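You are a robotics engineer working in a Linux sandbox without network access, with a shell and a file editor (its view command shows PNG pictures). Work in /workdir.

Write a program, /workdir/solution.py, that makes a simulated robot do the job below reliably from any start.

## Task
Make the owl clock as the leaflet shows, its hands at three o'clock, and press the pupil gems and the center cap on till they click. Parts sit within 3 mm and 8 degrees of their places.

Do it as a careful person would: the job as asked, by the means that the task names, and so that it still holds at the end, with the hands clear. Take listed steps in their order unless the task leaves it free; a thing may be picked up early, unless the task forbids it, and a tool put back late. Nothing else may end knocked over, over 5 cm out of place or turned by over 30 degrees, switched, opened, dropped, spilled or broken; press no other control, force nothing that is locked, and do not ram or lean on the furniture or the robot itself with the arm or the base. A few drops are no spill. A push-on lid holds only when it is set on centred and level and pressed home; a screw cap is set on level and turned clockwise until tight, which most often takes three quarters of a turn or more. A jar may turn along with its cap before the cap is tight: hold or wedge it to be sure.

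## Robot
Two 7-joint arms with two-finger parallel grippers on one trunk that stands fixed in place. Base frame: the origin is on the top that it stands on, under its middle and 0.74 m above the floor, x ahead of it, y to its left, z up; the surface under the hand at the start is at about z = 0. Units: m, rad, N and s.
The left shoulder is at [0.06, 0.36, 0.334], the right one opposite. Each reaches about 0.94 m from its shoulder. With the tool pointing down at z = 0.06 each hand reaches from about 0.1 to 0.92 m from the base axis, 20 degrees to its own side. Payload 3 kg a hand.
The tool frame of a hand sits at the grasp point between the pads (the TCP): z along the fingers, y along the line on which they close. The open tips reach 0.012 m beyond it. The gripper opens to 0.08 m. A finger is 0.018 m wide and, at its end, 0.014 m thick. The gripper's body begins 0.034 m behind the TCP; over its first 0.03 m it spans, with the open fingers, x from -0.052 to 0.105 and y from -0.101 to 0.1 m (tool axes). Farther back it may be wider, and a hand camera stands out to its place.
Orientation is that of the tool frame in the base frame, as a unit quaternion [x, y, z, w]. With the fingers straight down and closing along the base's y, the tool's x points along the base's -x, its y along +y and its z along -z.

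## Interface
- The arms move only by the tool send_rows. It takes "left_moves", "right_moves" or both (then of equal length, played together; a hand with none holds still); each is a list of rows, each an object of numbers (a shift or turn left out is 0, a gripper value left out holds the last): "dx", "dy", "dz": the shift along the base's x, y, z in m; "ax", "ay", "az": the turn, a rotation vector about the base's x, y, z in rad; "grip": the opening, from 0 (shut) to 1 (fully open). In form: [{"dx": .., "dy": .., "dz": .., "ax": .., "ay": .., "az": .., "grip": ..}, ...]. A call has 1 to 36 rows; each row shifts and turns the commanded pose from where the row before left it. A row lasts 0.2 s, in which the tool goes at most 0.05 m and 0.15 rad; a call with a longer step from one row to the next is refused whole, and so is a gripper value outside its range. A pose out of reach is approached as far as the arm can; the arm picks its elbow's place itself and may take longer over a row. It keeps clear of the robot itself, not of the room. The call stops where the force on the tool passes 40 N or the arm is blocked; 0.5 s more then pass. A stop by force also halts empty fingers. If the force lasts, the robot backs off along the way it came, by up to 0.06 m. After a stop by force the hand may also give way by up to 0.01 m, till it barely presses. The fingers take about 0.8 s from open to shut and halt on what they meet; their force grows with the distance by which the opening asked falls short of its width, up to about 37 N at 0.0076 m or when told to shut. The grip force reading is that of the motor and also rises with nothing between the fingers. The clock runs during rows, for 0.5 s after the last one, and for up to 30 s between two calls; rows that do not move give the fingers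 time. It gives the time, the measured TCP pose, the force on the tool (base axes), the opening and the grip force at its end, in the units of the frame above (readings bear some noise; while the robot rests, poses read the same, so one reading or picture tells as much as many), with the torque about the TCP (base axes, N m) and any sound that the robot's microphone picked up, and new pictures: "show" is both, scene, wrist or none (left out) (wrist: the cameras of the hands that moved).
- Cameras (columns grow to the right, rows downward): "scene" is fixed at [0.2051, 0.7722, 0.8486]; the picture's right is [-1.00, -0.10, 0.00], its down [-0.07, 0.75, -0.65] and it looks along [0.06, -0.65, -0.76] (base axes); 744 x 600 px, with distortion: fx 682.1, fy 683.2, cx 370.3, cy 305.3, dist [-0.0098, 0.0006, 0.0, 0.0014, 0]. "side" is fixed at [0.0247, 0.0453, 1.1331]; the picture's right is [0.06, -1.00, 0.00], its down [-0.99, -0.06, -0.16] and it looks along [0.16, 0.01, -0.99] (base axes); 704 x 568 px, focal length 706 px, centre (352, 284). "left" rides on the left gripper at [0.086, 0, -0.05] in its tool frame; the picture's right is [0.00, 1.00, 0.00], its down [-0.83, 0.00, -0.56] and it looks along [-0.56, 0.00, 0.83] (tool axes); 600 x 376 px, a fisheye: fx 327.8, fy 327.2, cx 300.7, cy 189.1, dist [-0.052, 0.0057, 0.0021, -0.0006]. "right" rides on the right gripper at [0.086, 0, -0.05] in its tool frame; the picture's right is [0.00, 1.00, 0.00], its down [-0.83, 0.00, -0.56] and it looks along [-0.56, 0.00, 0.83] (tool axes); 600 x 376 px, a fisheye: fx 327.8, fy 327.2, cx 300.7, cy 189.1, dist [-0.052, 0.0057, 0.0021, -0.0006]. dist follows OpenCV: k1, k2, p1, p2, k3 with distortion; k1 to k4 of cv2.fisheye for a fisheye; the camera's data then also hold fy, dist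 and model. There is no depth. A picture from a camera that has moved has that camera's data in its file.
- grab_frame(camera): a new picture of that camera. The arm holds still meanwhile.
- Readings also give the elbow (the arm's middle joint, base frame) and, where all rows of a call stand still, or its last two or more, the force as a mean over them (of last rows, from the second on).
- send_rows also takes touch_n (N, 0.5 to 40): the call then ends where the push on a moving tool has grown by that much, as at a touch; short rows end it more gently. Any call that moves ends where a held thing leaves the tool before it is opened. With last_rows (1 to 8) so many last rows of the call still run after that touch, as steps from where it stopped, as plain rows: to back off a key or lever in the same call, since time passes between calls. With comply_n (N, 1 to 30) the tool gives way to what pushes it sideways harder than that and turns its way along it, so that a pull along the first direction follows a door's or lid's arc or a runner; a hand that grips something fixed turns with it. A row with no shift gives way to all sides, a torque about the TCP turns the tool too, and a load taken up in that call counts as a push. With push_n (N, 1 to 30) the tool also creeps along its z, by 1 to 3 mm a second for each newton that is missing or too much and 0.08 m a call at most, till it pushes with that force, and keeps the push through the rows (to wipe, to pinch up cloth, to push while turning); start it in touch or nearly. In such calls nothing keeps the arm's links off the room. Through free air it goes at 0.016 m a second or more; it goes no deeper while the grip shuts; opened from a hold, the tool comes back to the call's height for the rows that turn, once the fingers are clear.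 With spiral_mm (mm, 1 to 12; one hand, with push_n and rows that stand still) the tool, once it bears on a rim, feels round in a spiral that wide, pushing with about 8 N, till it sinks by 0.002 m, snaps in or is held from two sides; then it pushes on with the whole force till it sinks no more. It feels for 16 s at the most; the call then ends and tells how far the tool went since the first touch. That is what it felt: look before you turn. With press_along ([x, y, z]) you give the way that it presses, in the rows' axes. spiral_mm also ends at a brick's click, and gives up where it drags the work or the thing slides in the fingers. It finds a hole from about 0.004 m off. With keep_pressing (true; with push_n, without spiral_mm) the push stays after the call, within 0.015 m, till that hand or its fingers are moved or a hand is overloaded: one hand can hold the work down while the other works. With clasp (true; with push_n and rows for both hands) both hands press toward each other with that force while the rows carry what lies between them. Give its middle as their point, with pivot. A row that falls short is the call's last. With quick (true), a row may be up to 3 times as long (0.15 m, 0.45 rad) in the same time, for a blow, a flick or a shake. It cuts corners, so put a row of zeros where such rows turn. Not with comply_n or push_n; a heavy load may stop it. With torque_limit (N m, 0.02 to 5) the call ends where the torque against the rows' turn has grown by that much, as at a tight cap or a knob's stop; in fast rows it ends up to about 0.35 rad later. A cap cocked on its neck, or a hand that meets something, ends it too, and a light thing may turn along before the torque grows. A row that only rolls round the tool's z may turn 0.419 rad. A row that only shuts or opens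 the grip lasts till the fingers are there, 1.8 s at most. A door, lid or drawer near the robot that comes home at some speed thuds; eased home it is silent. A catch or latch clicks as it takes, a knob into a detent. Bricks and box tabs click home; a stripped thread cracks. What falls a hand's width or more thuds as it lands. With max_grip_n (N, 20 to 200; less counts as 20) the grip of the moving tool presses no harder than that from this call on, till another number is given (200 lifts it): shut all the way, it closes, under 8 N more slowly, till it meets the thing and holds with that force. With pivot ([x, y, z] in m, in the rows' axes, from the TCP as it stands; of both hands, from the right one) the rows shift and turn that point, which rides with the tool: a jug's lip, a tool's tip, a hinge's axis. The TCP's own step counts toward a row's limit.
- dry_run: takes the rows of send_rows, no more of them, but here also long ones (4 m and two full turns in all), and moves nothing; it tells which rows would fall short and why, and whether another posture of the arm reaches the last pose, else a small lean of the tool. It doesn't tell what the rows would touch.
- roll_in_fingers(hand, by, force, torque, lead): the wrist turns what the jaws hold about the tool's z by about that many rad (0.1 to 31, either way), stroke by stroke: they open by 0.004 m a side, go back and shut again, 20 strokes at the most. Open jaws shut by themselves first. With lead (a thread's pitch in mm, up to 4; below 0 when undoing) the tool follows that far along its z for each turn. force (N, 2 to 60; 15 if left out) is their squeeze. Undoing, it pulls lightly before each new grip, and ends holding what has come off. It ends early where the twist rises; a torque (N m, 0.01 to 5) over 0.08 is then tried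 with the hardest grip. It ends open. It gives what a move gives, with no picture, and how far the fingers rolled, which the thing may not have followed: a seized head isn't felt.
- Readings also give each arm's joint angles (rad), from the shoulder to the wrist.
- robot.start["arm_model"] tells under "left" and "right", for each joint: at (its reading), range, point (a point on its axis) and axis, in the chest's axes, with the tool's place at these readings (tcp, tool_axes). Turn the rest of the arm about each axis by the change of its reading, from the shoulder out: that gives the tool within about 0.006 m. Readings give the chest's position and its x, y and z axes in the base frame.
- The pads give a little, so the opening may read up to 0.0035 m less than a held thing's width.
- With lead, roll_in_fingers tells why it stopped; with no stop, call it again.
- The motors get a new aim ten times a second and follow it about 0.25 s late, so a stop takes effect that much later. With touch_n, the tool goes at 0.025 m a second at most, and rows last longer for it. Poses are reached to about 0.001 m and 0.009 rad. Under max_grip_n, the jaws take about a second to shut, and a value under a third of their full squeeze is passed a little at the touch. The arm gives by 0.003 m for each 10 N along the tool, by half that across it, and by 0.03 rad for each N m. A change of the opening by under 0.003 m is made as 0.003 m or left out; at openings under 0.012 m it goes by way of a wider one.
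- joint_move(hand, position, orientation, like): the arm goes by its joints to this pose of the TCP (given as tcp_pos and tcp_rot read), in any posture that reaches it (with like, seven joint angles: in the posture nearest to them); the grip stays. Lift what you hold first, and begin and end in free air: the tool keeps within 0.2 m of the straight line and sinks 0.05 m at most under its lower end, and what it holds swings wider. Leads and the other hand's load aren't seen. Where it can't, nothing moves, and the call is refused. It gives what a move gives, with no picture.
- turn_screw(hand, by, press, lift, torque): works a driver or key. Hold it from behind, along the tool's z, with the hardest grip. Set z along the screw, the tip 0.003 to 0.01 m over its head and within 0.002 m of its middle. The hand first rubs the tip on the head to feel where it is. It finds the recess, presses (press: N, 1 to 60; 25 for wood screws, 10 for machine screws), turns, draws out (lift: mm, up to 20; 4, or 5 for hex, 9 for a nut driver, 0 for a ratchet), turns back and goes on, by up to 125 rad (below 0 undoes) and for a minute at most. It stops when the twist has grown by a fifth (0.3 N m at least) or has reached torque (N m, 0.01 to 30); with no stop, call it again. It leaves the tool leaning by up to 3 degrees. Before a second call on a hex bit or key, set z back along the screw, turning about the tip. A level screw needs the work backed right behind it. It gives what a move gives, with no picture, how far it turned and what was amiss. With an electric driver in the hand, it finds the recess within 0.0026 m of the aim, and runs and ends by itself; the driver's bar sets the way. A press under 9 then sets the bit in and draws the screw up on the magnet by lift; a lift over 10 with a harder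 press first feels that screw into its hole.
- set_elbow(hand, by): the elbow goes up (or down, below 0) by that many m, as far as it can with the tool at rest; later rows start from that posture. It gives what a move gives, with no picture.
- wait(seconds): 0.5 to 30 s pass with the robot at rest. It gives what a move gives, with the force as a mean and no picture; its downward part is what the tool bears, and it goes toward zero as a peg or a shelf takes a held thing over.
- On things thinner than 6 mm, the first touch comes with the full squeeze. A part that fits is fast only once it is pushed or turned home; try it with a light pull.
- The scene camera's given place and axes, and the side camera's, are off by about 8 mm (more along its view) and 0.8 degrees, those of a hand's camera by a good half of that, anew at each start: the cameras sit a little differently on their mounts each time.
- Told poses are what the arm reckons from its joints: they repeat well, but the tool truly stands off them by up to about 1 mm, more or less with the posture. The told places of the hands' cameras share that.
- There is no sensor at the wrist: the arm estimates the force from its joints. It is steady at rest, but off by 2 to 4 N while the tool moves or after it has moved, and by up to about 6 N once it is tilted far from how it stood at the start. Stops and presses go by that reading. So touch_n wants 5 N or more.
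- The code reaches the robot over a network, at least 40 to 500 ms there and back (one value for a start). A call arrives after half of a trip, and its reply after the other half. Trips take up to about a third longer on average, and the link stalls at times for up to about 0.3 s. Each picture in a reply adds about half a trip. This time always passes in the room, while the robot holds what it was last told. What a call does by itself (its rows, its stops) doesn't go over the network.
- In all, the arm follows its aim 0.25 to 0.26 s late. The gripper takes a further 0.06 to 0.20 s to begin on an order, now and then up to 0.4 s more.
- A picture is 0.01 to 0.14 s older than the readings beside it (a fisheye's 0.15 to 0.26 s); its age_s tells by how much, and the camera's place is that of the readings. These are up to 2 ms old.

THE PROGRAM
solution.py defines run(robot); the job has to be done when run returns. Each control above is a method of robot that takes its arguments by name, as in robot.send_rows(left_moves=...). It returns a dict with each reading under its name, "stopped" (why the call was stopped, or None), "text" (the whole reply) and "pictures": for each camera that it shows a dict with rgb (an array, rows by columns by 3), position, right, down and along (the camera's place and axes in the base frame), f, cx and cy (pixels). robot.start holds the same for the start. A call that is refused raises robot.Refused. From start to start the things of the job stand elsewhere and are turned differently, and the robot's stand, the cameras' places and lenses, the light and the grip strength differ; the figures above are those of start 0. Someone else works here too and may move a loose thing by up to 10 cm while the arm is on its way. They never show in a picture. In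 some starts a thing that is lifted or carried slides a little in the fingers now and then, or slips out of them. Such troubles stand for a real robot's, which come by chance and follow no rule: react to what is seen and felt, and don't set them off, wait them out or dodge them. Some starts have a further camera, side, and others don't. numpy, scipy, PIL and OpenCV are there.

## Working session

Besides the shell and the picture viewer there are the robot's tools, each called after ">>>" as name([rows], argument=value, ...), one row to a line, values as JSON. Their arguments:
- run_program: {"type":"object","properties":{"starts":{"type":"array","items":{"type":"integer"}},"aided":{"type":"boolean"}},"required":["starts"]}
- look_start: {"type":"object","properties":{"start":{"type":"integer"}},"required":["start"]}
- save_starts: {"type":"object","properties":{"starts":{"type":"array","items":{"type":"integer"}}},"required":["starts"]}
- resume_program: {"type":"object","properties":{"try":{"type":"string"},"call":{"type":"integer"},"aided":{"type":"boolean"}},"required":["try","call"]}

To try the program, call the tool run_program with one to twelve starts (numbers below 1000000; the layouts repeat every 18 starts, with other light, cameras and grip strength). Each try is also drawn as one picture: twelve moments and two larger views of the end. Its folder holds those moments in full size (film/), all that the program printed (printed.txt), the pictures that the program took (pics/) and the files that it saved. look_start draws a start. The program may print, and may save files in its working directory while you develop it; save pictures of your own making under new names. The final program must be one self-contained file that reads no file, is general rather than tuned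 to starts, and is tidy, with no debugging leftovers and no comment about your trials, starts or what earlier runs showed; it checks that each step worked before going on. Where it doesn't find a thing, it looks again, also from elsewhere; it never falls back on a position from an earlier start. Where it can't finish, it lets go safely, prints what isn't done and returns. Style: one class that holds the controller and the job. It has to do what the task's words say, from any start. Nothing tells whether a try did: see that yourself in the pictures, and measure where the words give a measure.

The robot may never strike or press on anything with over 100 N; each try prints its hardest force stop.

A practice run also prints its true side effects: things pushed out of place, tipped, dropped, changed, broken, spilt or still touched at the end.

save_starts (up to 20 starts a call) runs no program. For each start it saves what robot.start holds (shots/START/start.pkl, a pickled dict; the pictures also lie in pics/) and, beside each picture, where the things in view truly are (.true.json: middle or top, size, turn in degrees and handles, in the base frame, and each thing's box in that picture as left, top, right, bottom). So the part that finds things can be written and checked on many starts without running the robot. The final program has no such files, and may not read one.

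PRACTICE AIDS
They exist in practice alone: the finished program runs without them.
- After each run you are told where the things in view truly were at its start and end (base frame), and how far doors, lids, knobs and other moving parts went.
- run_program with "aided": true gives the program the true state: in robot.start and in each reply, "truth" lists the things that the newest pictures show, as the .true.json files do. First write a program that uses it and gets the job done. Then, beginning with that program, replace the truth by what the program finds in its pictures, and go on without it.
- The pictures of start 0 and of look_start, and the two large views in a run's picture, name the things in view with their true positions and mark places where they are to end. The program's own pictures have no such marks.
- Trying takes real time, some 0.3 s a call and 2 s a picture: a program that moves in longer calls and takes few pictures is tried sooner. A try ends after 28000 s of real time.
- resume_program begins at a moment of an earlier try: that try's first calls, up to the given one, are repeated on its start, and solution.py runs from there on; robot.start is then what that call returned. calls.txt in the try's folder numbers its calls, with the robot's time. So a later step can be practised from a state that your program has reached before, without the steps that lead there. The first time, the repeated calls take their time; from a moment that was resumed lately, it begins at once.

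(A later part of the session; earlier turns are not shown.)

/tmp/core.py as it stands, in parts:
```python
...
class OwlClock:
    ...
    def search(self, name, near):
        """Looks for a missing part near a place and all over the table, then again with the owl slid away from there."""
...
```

```bash
cd /workdir && ls runs | tail -8; grep -n "gem\|GEM" runs/018_start26/log.txt | cut -c1-200 | tail -30
```

```text
017_start16
017_start3
017_start7
018_start21
018_start26
018_start29
018_start39
019_start26
501: 631 #495  PUT_ON gem -> True
504: 632 #497  SEATED gem[402.1  12.4  40.7] h112 l0 -> True
505: 632 #497 DO_STEP gem -> True
513: 642 #504  INSPECT gem[279.  153.3   8.5] h-155 l0 -> True
514: 642 #504  PLAN gem[279.  153.3   8.5] h-155 l0 -> way(right True tot0.6 g0.5 w18 at[279. 153.  23.] z[0.0, 0.0, -1.0] yaw70)
525: 659 #520  PICK gem[278.7 153.1   8.3] h-155 l0 -> True
533: 671 #533    SLIP gem at [401.5 -55.5  72.9] pitch 0.0 [([0.402, 0.013, 0.05], 0), ([0.402, -0.055, 0.051], 0)]
534: 671 #533   INSERT gem -> False
535: 671 #533  PUT_ON gem -> False
537: 674 #536  LAY gem -> None
575: 703 #555   FORGET gem[402.5 -55.7  88.1] h134 l0 -> None
576: 703 #555  INSPECT gem[402.5 -55.7  88.1] h134 l0 -> False
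588: 707 #558  SEARCH gem -> None
589: 715 #564   FORGET gem[445.2  17.7   9. ] h-47 l0 -> None
590: 715 #564  INSPECT gem[445.2  17.7   9. ] h-47 l0 -> False
606: 741 #582  SEARCH gem -> None
643: 774 #603   FORGET gem[48.7  6.8  0.4] h133 l0 -> None
644: 774 #603  INSPECT gem[48.7  6.8  0.4] h133 l0 -> False
660: 784 #610  SEARCH gem -> None
664: 808 #624   FORGET gem[ 50.7 -27.5  13.1] h-80 l180 -> None
665: 808 #624  INSPECT gem[ 50.7 -27.5  13.1] h-80 l180 -> False
700: 838 #645  SEARCH gem -> None
701: 846 #651   FORGET gem[292.9  75.8   9.1] h-73 l0 -> None
702: 846 #651  INSPECT gem[292.9  75.8   9.1] h-73 l0 -> False
721: 873 #669  SEARCH gem -> None
743: 881 #675  INSPECT gem[417.5 -73.1  44.7] h-82 l0 -> True
744: 881 #675  PLAN gem[417.5 -73.1  44.7] h-82 l0 -> way(right True tot0.0 g0.0 w18 at[417. -73.  59.] z[0.0, 0.0, -1.0] yaw53)
755: 898 #691  PICK gem[416.7 -72.8  44.1] h-82 l0 -> True
766: 915 #703   INSERT gem -> True
770: 919 #706  PUT_ON gem -> True
```

```bash
cd /workdir && sed -n 744,790p runs/018_start26/log.txt | cut -c1-170; echo ----; sed -n 484,503p runs/018_start26/log.txt | cut -c1-170; echo ---; cat runs/019_start26/log.txt 2>/dev/null| head -30 | cut -c1-200; ls runs/019_start26 runs/019_start26/pics
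```

```text
 881 #675  PLAN gem[417.5 -73.1  44.7] h-82 l0 -> way(right True tot0.0 g0.0 w18 at[417. -73.  59.] z[0.0, 0.0, -1.0] yaw53)
 885 #677   send r True grip z118.7 [-0.3 -0.3 -0.3] [ 0.  -0.  -0.1] F[-0.8  0.6  2. ] w28.6
 887 #680   fit pick dark [155] s0.91 n60 [0.4 0.7 0.2] [0. 0. 0.]
 889 #681   send r True touch=12 z83.6 [ 0.5  0.2 -0.2] [ 0.   0.  -0.1] F[-1.   0.7  2.2] w28.6
 890 #683   fit pick dark [155, 156] s0.89 n131 [-0.1  0.1  0.4] [0. 0. 0.]
 892 #684   send r True touch=12 z59.0 [-0.1 -0.3  0.4] [ 0.   0.  -0.1] F[-2.1  0.5  2.1] w28.6
 893 #686   fit pick dark [155, 156, 157] s0.91 n216 [-0.1  0.   0.6] [0. 0. 0.]
 893 #686   fit pick dark [157] s0.91 n84 [0.  0.1 0. ] [-0.  0.  0.]
 894 #687   send r True grip z59.0 [-0.2 -0.4  0.4] [ 0.   0.  -0.1] F[-1.9  0.6  1.7] w18.1
 896 #689   fit pick dark [158] s0.80 n45 [ 0.4 -0.9  0. ] [ 0. -0.  0.]
 896 #689   fit pick dark [158] s0.84 n47 [-0.1 -0.   0. ] [ 0.  -0.3  0. ]
 898 #691  PICK gem[416.7 -72.8  44.1] h-82 l0 -> True
 902 #695     fit follow_hold dark [159] s1.00 n58 [-0.  0. -0.] [ 0.  0. -0.]
 902 #695    fit insert owl [159] s0.96 n252 [0.2 0.2 0. ] [-0.   0.1 -0.1]
 905 #698     fit follow_hold dark [160] s1.00 n58 [-0.  0. -0.] [ 0.  0. -0.]
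 905 #698    fit insert owl [159, 160] s0.96 n466 [ 0.1 -0.  -0.2] [-0.  0. -0.]
 906 #699    send r True touch=12 z72.5 [-0.5  0.  -0.5] [ 0.  -0.1  0.1] F[-1.1  0.1  1.9] w18.1
 907 #700    send r True touch=12 z68.8 [-0.3 -0.3  0.8] [ 0.1 -0.1  0.1] F[-0.2  0.2  1.7] w18.1
 907 #701    REPLY send_rows stopped in row 5 (right hand): the force on the tool changed by as much as was asked; the  
 908 #701    send r False touch=10 z62.8 [0.8 0.  7. ] [ 0.1 -0.1  0.1] F[-1.   0.2  1.5] w17.8
 912 #702    send r False push_=12 z57.3 [0. 0. 0.] [0. 0. 0.] F[-2.8 -0.8 11.9] w17.5
 915 #703    send r False push_=20 z55.0 [0. 0. 0.] [0. 0. 0.] F[-5.9 -0.6 20.5] w17.5
 915 #703   INSERT gem -> True
 918 #705   send r True grip z56.9 [0.  0.1 1.9] [0.1 0.  0. ] F[0.  1.  1.8] w29.4
 919 #706   FELL right [0.653, 0.206, 0.024, 2.539, -0.012, 0.394, 0.574] [-1.234, -0.602, 0.03, 2.602, 0.019, 1.138, -1.592] room 59 time_s: 919.0 / left_tcp_pos: [0.190
 919 #706   send r False  z97.4 [-0.7 -0.7 -6.6] [0.1 0.  0. ] F[-0.3  0.8  0.8] w29.4
 919 #706  PUT_ON gem -> True
 922 #709   send r True grip z128.0 [-0.2 -0.7  0.2] [ 0.  -0.1  0.1] F[-1.2  1.2  0.7] w0.0
 925 #710   send r True touch=12 z75.6 [-0.1  0.1 -0.2] [ 0.1 -0.1  0.1] F[-1.   1.3  2.8] w0.0
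 925 #711   REPLY send_rows stopped in row 4 (right hand): the force on the tool changed by as much as was asked; the  
 926 #711   send r False touch=8 z69.8 [-0.2  0.   6. ] [ 0.  -0.1  0.1] F[-1.3  0.8  2.4] w0.0
 929 #712   send r False push_=12 z69.6 [0. 0. 0.] [0. 0. 0.] F[-4.  -1.5 12.1] w0.0
 929 #713   REFUSED send_rows 32 is not a number from 1 to 30 
   from  to 0 None
 929 #713   Traceback (most recent call last):
  File "solution.py", line 1551, in run
    try: d.build()
         ~~~~~~~^^
  File "solution.py", line 1449, in build
    if not self.do_step(step):
           ~~~~~~~~~~~~^^^^^^
  File "solution.py", line 1506, in f
    s.depth+=1; r=base(s,*a,**k); s.depth-=1
                  ~~~~^^^^^^^^^^
  File "solution.py", line 1423, in do_step
    self.press(part, step)
    ~~~~~~~~~~^^^^^^^^^^^^
----
 611 #479   fit pick dark [109] s0.97 n57 [-0.2 -0.7 -0. ] [-0.  0. -0.]
 611 #479   fit pick dark [109] s0.95 n55 [ 0.4 -0.  -0.2] [-0.   0.9 -0. ]
 614 #481  PICK gem[294.5 114.9   8.4] h172 l0 -> True
 617 #485     fit follow_hold dark [110] s0.90 n53 [-0.  0. -0.] [ 0.  0. -0.]
 617 #485    fit insert owl [110] s0.99 n259 [-0.1  0.2 -0.2] [-0.   0.1  0.1]
 620 #488     fit follow_hold dark [111] s0.84 n49 [-0.  0. -0.] [ 0.  0. -0.]
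 620 #488    fit insert owl [110, 111] s0.99 n480 [-0.  -0.1 -0.2] [-0.  0. -0.]
 621 #489    send r True touch=12 z72.8 [-0.   0.4  0.1] [-0.3 -0.1 -0.3] F[-0.8  0.5  2.8] w18.4
 622 #490    send r True touch=12 z67.6 [ 0.1 -0.1 -0.1] [-0.3 -0.1 -0.3] F[-0.2  0.2  2. ] w18.4
 622 #491    REPLY send_rows stopped in row 5 (right hand): the force on the tool changed by as much as was asked; the  
 624 #491    send r False touch=10 z58.7 [-0.5 -0.   3.2] [-0.3 -0.1 -0.3] F[-1.1 -0.8  3.6] w18.1
 624 #492    REPLY send_rows  snap
 627 #492    send r False push_=20 z55.4 [0. 0. 0.] [0. 0. 0.] F[-5.5 -4.7 18.8] w18.1
 627 #492   INSERT gem -> True
 630 #494   send r True grip z55.5 [0.  0.  0.1] [ 0.   0.1 -0. ] F[-0.2  0.3  3. ] w29.4
 631 #495   FELL right [0.787, 0.298, 0.038, 2.381, -0.028, 0.463, 0.862] [-1.229, -0.597, 0.024, 2.599, 0.016, 1.141, -1.585] room 64 time_s: 630.8 / left_tcp_pos: [0.19
 631 #495   send r False  z98.3 [ 0.2 -1.2 -6.1] [0. 0. 0.] F[-0.9  1.6 -0.2] w29.2
 631 #495  PUT_ON gem -> True
 632 #497   fit seated owl [112] s0.99 n269 [ 0.6  0.2 -0.1] [-0.   0.  -0.1]
 632 #497   fit seated dark [112] s0.95 n69 [-0.  -0.  -0.2] [-0.   0.1 -0. ]
---
runs/019_start26:
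calls.txt
film
film.png
printed.txt
solution.pyls: cannot access 'runs/019_start26/pics': No such file or directory
```

```bash
cd /workdir && cat runs/019_start26/printed.txt | cut -c1-400 | head -40; cat solution.py | tail -30
```

```text
20 [0.4176, -0.0713, 0.0686] [-4.7, 0.1, 17.8] None None
30 [0.4181, -0.0707, 0.0686] [-7.9, -1.0, 29.9] None None
def run(robot):
    for f in (20, 30):
        r = robot.send_rows(right_moves=[{}] * 14, push_n=f, press_along=[0, 0, -1])
        print(f, r["right_tcp_pos"], r["right_ft_force"], r.get("heard"), r["stopped"])
    robot.send_rows(right_moves=[{"dz": 0.02}] * 3)
```

```bash
cd /workdir && grep -n "REPLY" runs/018_start26/log.txt | tail -9 | sed -e 's/stopped in row/sir/; s/the force on the tool changed by as much as was asked//' | cut -c1-200; tail -22 runs/018_start26/calls.txt | cut -c1-250; cat > /tmp/snaps.py <<'E'
import glob,re
for f in sorted(glob.glob('/workdir/runs/01[4-8]_*/log.txt')):
    L=open(f).read().split('\n')
    out=[]
    for i,l in enumerate(L):
        m=re.search(r'INSERT (gem|cap) -> (\w+)',l)
        if m:
            seq=[]
            for x in L[max(0,i-9):i]:
                if 'snap' in x: seq.append('SNAP')
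                mm=re.search(r'send . \w+ (touch=10|push_=\d+\S*( spira\S+)?) z(\S+) \[(.*?)\].*F\[(.*?)\] w(\S+)',x)
                if mm: seq.append('%s z%s%s w%s'%(mm[1][:9],mm[3],'('+','.join(mm[4].split())+')' if 'touch' in mm[1] else '',mm[6]))
            print(f[14:25],m[1],m[2][0],' | '.join(seq))
E
python3 /tmp/snaps.py | cut -c1-170
```

```text
199: 269 #195    REPLY send_rows  thud
241: 315 #233    REPLY send_rows sir 5 (right hand): ; the  
310: 406 #304    REPLY send_rows sir 5 (right hand): ; the  
422: 536 #414    REPLY send_rows sir 4 (right hand): ; the  
493: 622 #491    REPLY send_rows sir 5 (right hand): ; the  
495: 624 #492    REPLY send_rows  snap
762: 907 #701    REPLY send_rows sir 5 (right hand): ; the  
773: 925 #711   REPLY send_rows sir 4 (right hand): ; the  
691 898.2 s send_rows
692 900.2 s joint_move
693 901.0 s send_rows
694 902.3 s wait
695 902.4 s grab_frame
696 903.5 s send_rows
697 904.7 s wait
698 904.8 s grab_frame
699 905.9 s send_rows
700 906.7 s send_rows
701 908.4 s send_rows
702 911.8 s send_rows
703 915.2 s send_rows
704 916.0 s send_rows
705 917.9 s send_rows
706 919.0 s send_rows
707 919.9 s send_rows
708 920.9 s joint_move
709 921.9 s send_rows
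710 924.6 s send_rows
711 926.0 s send_rows
712 929.4 s send_rows
014_start18 gem T touch=10 z59.6(0.3,0.6,3.2) w16.8 | SNAP | push_=20 z58.3 w16.8
014_start18 gem T touch=10 z65.3(0.4,0.,9.2) w17.5 | push_=12 z65.1 w17.5 | SNAP | push_=12  z57.9 w17.5
014_start18 cap T touch=10 z76.0(0.,-0.6,8.2) w14.9 | SNAP | push_=12 z66.4 w14.5
014_start20 gem T touch=10 z64.0(-0.5,0.3,8.4) w17.9 | push_=12 z58.4 w17.9 | SNAP | push_=20 z57.4 w17.9
014_start20 gem T touch=10 z64.8(0.,0.3,9.6) w17.4 | push_=12 z64.5 w17.4 | SNAP | push_=12  z57.4 w17.4
014_start20 cap T touch=10 z69.2(0.7,-0.5,1.8) w15.1 | SNAP | push_=20 z67.9 w15.1
014_start22 gem T touch=10 z63.9(0.3,0.1,8.) w18.1 | push_=12 z58.3 w18.1 | SNAP | push_=20 z57.1 w18.1
014_start22 gem T touch=10 z64.5(0.2,0.2,8.8) w17.8 | push_=12 z63.6 w17.8 | push_=12  z58.8 w17.8 | SNAP | push_=20 z56.0 w17.5
014_start22 cap F touch=10 z74.1(1.,-0.3,13.) w14.9 | push_=12 z70.4 w14.3 | push_=12  z67.8 w14.3 | push_=12 z67.5 w14.3
014_start22 cap F touch=10 z73.5(0.6,0.2,12.3) w14.3 | push_=12 z69.9 w14.3 | push_=12  z67.2 w14.3 | push_=12 z66.8 w14.3
014_start22 cap T touch=10 z71.6(0.8,-0.1,11.8) w14.3 | push_=12 z68.5 w14.3 | push_=12  z60.4 w14.3 | push_=20 z57.4 w14.3
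014_start24 gem T touch=10 z64.4(0.3,0.4,8.7) w17.3 | push_=12 z58.2 w17.3 | SNAP | push_=20 z55.3 w17.3
014_start24 gem T touch=10 z58.4(-0.2,0.6,2.8) w18.0 | SNAP | push_=20 z55.2 w18.0
014_start24 cap F touch=10 z65.9(1.4,-1.3,5.4) w14.8 | push_=20 z64.7 w14.8 | push_=20 z64.8 w14.8
014_start24 cap T touch=10 z75.8(0.1,0.3,10.9) w17.7 | push_=12 z74.7 w17.5 | push_=12  z70.6 w14.5 | push_=20 z65.4 w14.6
014_start25 gem T touch=10 z58.6(0.,1.,2.9) w17.5 | SNAP | push_=20 z57.3 w17.4
014_start25 gem T touch=10 z66.0(1.,0.2,10.1) w16.8 | push_=12 z65.2 w16.8 | SNAP | push_=12  z58.2 w16.8
014_start25 cap T touch=10 z74.9(0.1,-0.2,6.7) w14.4 | push_=12 z73.9 w14.4 | SNAP | push_=12  z66.2 w14.4
014_start31 gem T touch=10 z62.8(0.1,0.4,7.6) w18.2 | SNAP | push_=12 z56.4 w17.9
014_start31 gem T touch=10 z58.8(-0.7,0.3,3.6) w17.4 | SNAP | push_=20 z56.1 w17.4
014_start31 cap T touch=10 z69.1(0.4,-0.5,1.1) w14.6 | SNAP | push_=20 z65.8 w14.6
014_start32 gem T touch=10 z59.4(0.6,0.6,3.) w18.1 | SNAP | push_=20 z58.2 w17.8
014_start32 gem T touch=10 z59.6(-0.2,-0.,2.8) w17.0 | SNAP | push_=20 z58.2 w17.0
014_start32 cap T touch=10 z69.0(0.2,-0.4,2.5) w14.6 | SNAP | push_=20 z65.3 w14.6
014_start34 gem T touch=10 z64.1(-0.2,-0.3,7.9) w17.8 | SNAP | push_=12 z57.8 w17.8
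014_start34 gem T touch=10 z59.5(0.1,0.3,3.6) w17.8 | SNAP | push_=20 z58.1 w17.8
014_start34 cap F touch=10 z73.0(1.,-0.3,11.2) w14.5 | push_=12 z68.5 w14.5 | push_=12  z68.6 w14.5 | push_=12 z68.1 w14.5
014_start34 cap T touch=10 z68.6(0.9,0.3,1.2) w15.1 | SNAP | push_=20 z65.4 w15.0
015_start22 gem T touch=10 z64.0(-0.1,-0.4,8.4) w17.3 | push_=12 z57.6 w17.3 | SNAP | push_=20 z56.3 w17.3
015_start22 gem T touch=10 z58.3(-0.3,0.3,2.8) w17.3 | SNAP | push_=20 z56.4 w17.3
015_start22 cap T touch=10 z68.3(-0.2,-0.2,2.9) w14.6 | SNAP | push_=20 z65.3 w14.3
015_start24 gem T touch=10 z58.7(0.6,-0.2,2.9) w17.9 | SNAP | push_=20 z55.2 w17.3
015_start24 gem T touch=10 z59.0(-0.3,0.5,3.2) w18.0 | SNAP | push_=20 z55.3 w18.0
015_start24 cap T touch=10 z68.6(0.6,0.1,2.9) w15.1 | SNAP | push_=20 z65.0 w15.0
015_start27 gem T touch=10 z66.3(0.1,0.5,9.6) w18.0 | push_=12 z65.2 w18.0 | SNAP | push_=12  z58.1 w18.0
015_start27 gem T touch=10 z65.3(0.1,-0.2,8.7) w17.2 | push_=12 z64.9 w17.2 | SNAP | push_=12  z58.4 w17.2
015_start27 cap T SNAP | touch=10 z68.0(-0.3,0.,1.2) w14.4
015_start31 gem T touch=10 z64.1(0.2,0.1,8.2) w17.7 | SNAP | push_=12 z57.0 w17.4
015_start31 gem T touch=10 z58.7(0.5,0.,2.9) w17.9 | SNAP | push_=20 z55.4 w17.7
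015_start31 cap T SNAP | touch=10 z67.6(0.,-0.,1.9) w15.1
015_start37 gem T touch=10 z64.8(-0.2,0.4,8.6) w17.5 | SNAP | push_=12 z58.1 w17.5
015_start37 gem T touch=10 z64.4(-0.3,0.6,8.3) w17.8 | SNAP | push_=12 z58.0 w17.8
015_start37 cap T touch=10 z68.4(0.6,-0.4,3.) w14.7 | SNAP | push_=20 z65.2 w14.3
015_start41 gem T touch=10 z65.4(0.6,0.2,9.7) w17.4 | push_=12 z65.5 w17.4 | push_=12  z58.9 w17.4 | SNAP | push_=20 z57.2 w17.4
015_start41 gem T touch=10 z65.9(-0.6,0.3,8.8) w17.4 | SNAP | push_=12 z59.3 w17.4
015_start41 cap T touch=10 z75.1(0.1,0.1,9.5) w15.0 | SNAP | push_=12 z67.7 w15.0
015_start44 gem T touch=10 z64.5(-0.2,0.8,8.8) w17.7 | push_=12 z64.2 w17.7 | SNAP | push_=12  z57.9 w17.7
015_start44 gem T touch=10 z65.1(0.4,0.1,9.8) w17.4 | push_=12 z65.1 w17.4 | SNAP | push_=12  z57.4 w17.4
015_start44 cap T touch=10 z68.1(0.8,-0.5,2.7) w14.9 | SNAP | push_=20 z66.7 w14.9
015_start46 gem T touch=10 z64.5(0.1,0.4,9.1) w17.3 | push_=12 z64.1 w17.3 | push_=12  z59.0 w17.3 | SNAP | push_=20 z57.2 w17.3
015_start46 gem T touch=10 z64.8(0.1,0.2,9.2) w18.0 | push_=12 z63.9 w18.0 | push_=12  z58.7 w18.0 | SNAP | push_=20 z57.4 w18.0
015_start46 cap T touch=10 z68.4(0.7,-0.1,2.8) w15.0 | SNAP | push_=20 z67.1 w14.6
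015_start53 gem T touch=10 z63.5(-0.4,0.,7.5) w17.4 | SNAP | push_=12 z57.4 w17.4
015_start53 gem T touch=10 z59.3(0.4,-0.2,3.3) w17.4 | SNAP | push_=20 z55.7 w17.4
015_start53 cap T SNAP | touch=10 z67.2(0.2,0.,1.5) w15.0
018_start21 gem T touch=10 z59.1(0.3,0.4,3.5) w17.8 | SNAP | push_=20 z55.8 w17.8
018_start21 gem T touch=10 z58.9(0.5,0.2,3.1) w17.2 | SNAP | push_=20 z55.4 w17.2
018_start21 cap F 
018_start21 cap T touch=10 z68.1(-0.2,0.4,2.2) w14.9 | SNAP | push_=20 z65.4 w14.9
018_start26 gem T touch=10 z58.7(-0.5,-0.,3.2) w18.1 | SNAP | push_=20 z55.4 w18.1
018_start26 gem F 
018_start26 gem T touch=10 z62.8(0.8,0.,7.) w17.8 | push_=12 z57.3 w17.5 | push_=20 z55.0 w17.5
018_start39 gem F 
018_start39 gem T touch=10 z64.0(0.1,-0.1,8.3) w17.9 | SNAP | push_=12 z56.2 w17.9
018_start39 gem T touch=10 z63.7(1.,0.2,8.2) w17.6 | SNAP | push_=12 z55.4 w17.4
018_start39 cap F 
018_start39 cap T SNAP | touch=10 z66.9(-0.6,-0.7,1.3) w14.6
```

```bash
cd /workdir && cat > solution.py <<'E'
import numpy as np
def run(robot):
    def go(tag, rows, **k):
        r = robot.send_rows(right_moves=rows, show="scene", **k)
        t = [(x["name"][:4], x["centre"], x.get("tilt")) for x in r.get("truth", []) if "gem" in x["name"] or "teal" in x["name"]]
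        print(tag, r["right_tcp_pos"], r["right_ft_force"], round(r["right_opening"],4), r.get("heard"), (r["stopped"] or "")[:20], t)
        return r
    go("still", [{}])
    go("up", [{"dz": 0.02}] * 3)
    r = go("open", [{"grip": 0.36}])
    z = r["right_tcp_pos"][2]
    r = go("down", [{"dz": (0.0585 - z) / 10}] * 10, touch_n=10)
    go("shut", [{"grip": 0}])
    go("pull", [{"dz": 0.002}] * 3, touch_n=8)
    go("push20", [{}] * 14, push_n=20, press_along=[0, 0, -1])
    go("push30", [{}] * 14, push_n=30, press_along=[0, 0, -1])
    go("relieve", [{"dz": 0.003}] * 3)
    go("pull", [{"dz": 0.002}] * 3, touch_n=8)
    go("open", [{"grip": 0.36}])
    go("up", [{"dz": 0.02}] * 3)
E
```

```text
(no output)
```

>>> resume_program(try="018_start26", call=712, aided=true)

```text
start 26: the program ran to its end; ended at 950 s after 12 calls; force stops 1, the hardest at 40 N; side effects: none; picture: runs/020_start26/film.png
truly, at the start (base frame, m): owl clock body middle [0.325, -0.02, 0.036], turned -90.0 degrees; owl wing middle [0.297, 0.316, 0.013], turned -12.0 degrees; yellow eye disc middle [0.4, -0.195, 0.014], turned -90.0 degrees; owl foot middle [0.129, 0.107, 0.005], turned -78.0 degrees; owl wing middle [0.347, -0.338, 0.014], turned 125.0 degrees; teal eye disc middle [0.414, 0.199, 0.014], turned -63.0 degrees; owl foot middle [0.208, 0.27, 0.014], turned 65.0 degrees; owl beak middle [0.465, -0.172, 0.014], turned 128.0 degrees; hour hand middle [0.152, -0.177, 0.01], turned 71.0 degrees; minute hand middle [0.163, -0.245, 0.013], turned -153.0 degrees; pupil gem middle [0.294, 0.116, 0.016], turned -169.0 degrees; pupil gem middle [0.278, 0.154, 0.016], turned -126.0 degrees; center cap middle [0.32, -0.225, 0.016], turned -90.0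 degrees; owl clock leaflet middle [0.599, -0.025, 0.133], turned -90.0 degrees; beige project board middle [0.325, -0.02, 0.005], turned -90.0 degrees
truly, at the end (base frame, m): owl clock body middle [0.342, -0.045, 0.036], turned -82.0 degrees; owl wing middle [0.306, 0.026, 0.039], turned -84.0 degrees; yellow eye disc middle [0.411, -0.001, 0.039], turned -171.0 degrees; owl foot middle [0.228, -0.03, 0.039], turned -82.0 degrees; owl wing middle [0.327, -0.123, 0.039], turned -80.0 degrees; teal eye disc middle [0.42, -0.068, 0.039], turned -143.0 degrees; owl foot middle [0.236, -0.089, 0.039], turned -81.0 degrees; owl beak middle [0.378, -0.04, 0.039], turned -81.0 degrees; hour hand middle [0.152, -0.176, 0.01], turned 72.0 degrees; minute hand middle [0.163, -0.245, 0.013], turned -155.0 degrees; pupil gem middle [0.411, -0.001, 0.05], turned 137.0 degrees; pupil gem middle [0.42, -0.069, 0.05], turned 126.0 degrees; center cap middle [0.32, -0.225, 0.016], turned -90.0 degrees; beige project board middle [0.325, -0.02, 0.005], turned -90.0 degrees; owl clock leaflet middle [0.599, -0.025, 0.133], turned -90.0 degrees
still [0.4174, -0.072, 0.0686] [-3.5, 0.6, 10.3] 0.0 None  [('teal', [0.418, -0.072, 0.039], 0), ('pupi', [0.409, -0.004, 0.05], 0), ('pupi', [0.417, -0.072, 0.05], 0)]
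up [0.4169, -0.0722, 0.1244] [-0.5, 1.4, 0.0] 0.0 None  [('teal', [0.418, -0.072, 0.039], 0), ('pupi', [0.409, -0.004, 0.05], 0), ('pupi', [0.417, -0.072, 0.05], 0)]
open [0.417, -0.0721, 0.1241] [-0.6, 1.4, -0.1] 0.0289 None  [('teal', [0.418, -0.072, 0.039], 0), ('pupi', [0.409, -0.004, 0.05], 0), ('pupi', [0.417, -0.072, 0.05], 0)]
down [0.4176, -0.0725, 0.0581] [-1.0, 1.0, 2.4] 0.0289 None  [('teal', [0.418, -0.072, 0.039], 0), ('pupi', [0.409, -0.004, 0.05], 0), ('pupi', [0.417, -0.072, 0.05], 0)]
shut [0.4176, -0.0726, 0.0582] [-0.9, 1.2, 2.5] 0.0178 None  [('teal', [0.418, -0.072, 0.039], 0), ('pupi', [0.409, -0.005, 0.05], 0), ('pupi', [0.417, -0.073, 0.05], 0)]
pull [0.4179, -0.0725, 0.0634] [-1.3, 0.8, -1.0] 0.0178 None  [('teal', [0.418, -0.072, 0.044], 2), ('pupi', [0.41, -0.005, 0.055], 2), ('pupi', [0.417, -0.073, 0.055], 1)]
push20 [0.4184, -0.073, 0.0583] [-4.2, -5.6, 19.9] 0.0178 None  [('teal', [0.418, -0.073, 0.039], 0), ('pupi', [0.41, -0.005, 0.05], 0), ('pupi', [0.418, -0.073, 0.05], 0)]
push30 [0.4187, -0.0728, 0.0582] [-7.5, -5.2, 29.9] 0.0178 None  [('teal', [0.419, -0.072, 0.038], 0), ('pupi', [0.41, -0.005, 0.05], 0), ('pupi', [0.418, -0.073, 0.05], 0)]
relieve [0.4189, -0.0727, 0.0582] [-1.6, 0.9, 3.3] 0.0178 None stopped in row 2 (ri [('teal', [0.419, -0.072, 0.039], 0), ('pupi', [0.41, -0.005, 0.05], 0), ('pupi', [0.418, -0.072, 0.05], 0)]
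pull [0.419, -0.0726, 0.0636] [-2.6, -0.4, -1.4] 0.0178 None  [('teal', [0.419, -0.072, 0.044], 2), ('pupi', [0.411, -0.005, 0.055], 2), ('pupi', [0.418, -0.073, 0.055], 1)]
open [0.4192, -0.0725, 0.0633] [-1.7, -0.4, 0.5] 0.0289 None  [('teal', [0.419, -0.068, 0.039], 0), ('pupi', [0.41, -0.001, 0.051], 0), ('pupi', [0.42, -0.068, 0.051], 0)]
up [0.4185, -0.0731, 0.1238] [-0.7, 0.3, 0.7] 0.0289 None  [('teal', [0.42, -0.068, 0.039], 0), ('pupi', [0.411, -0.001, 0.05], 0), ('pupi', [0.42, -0.069, 0.05], 0)]
```

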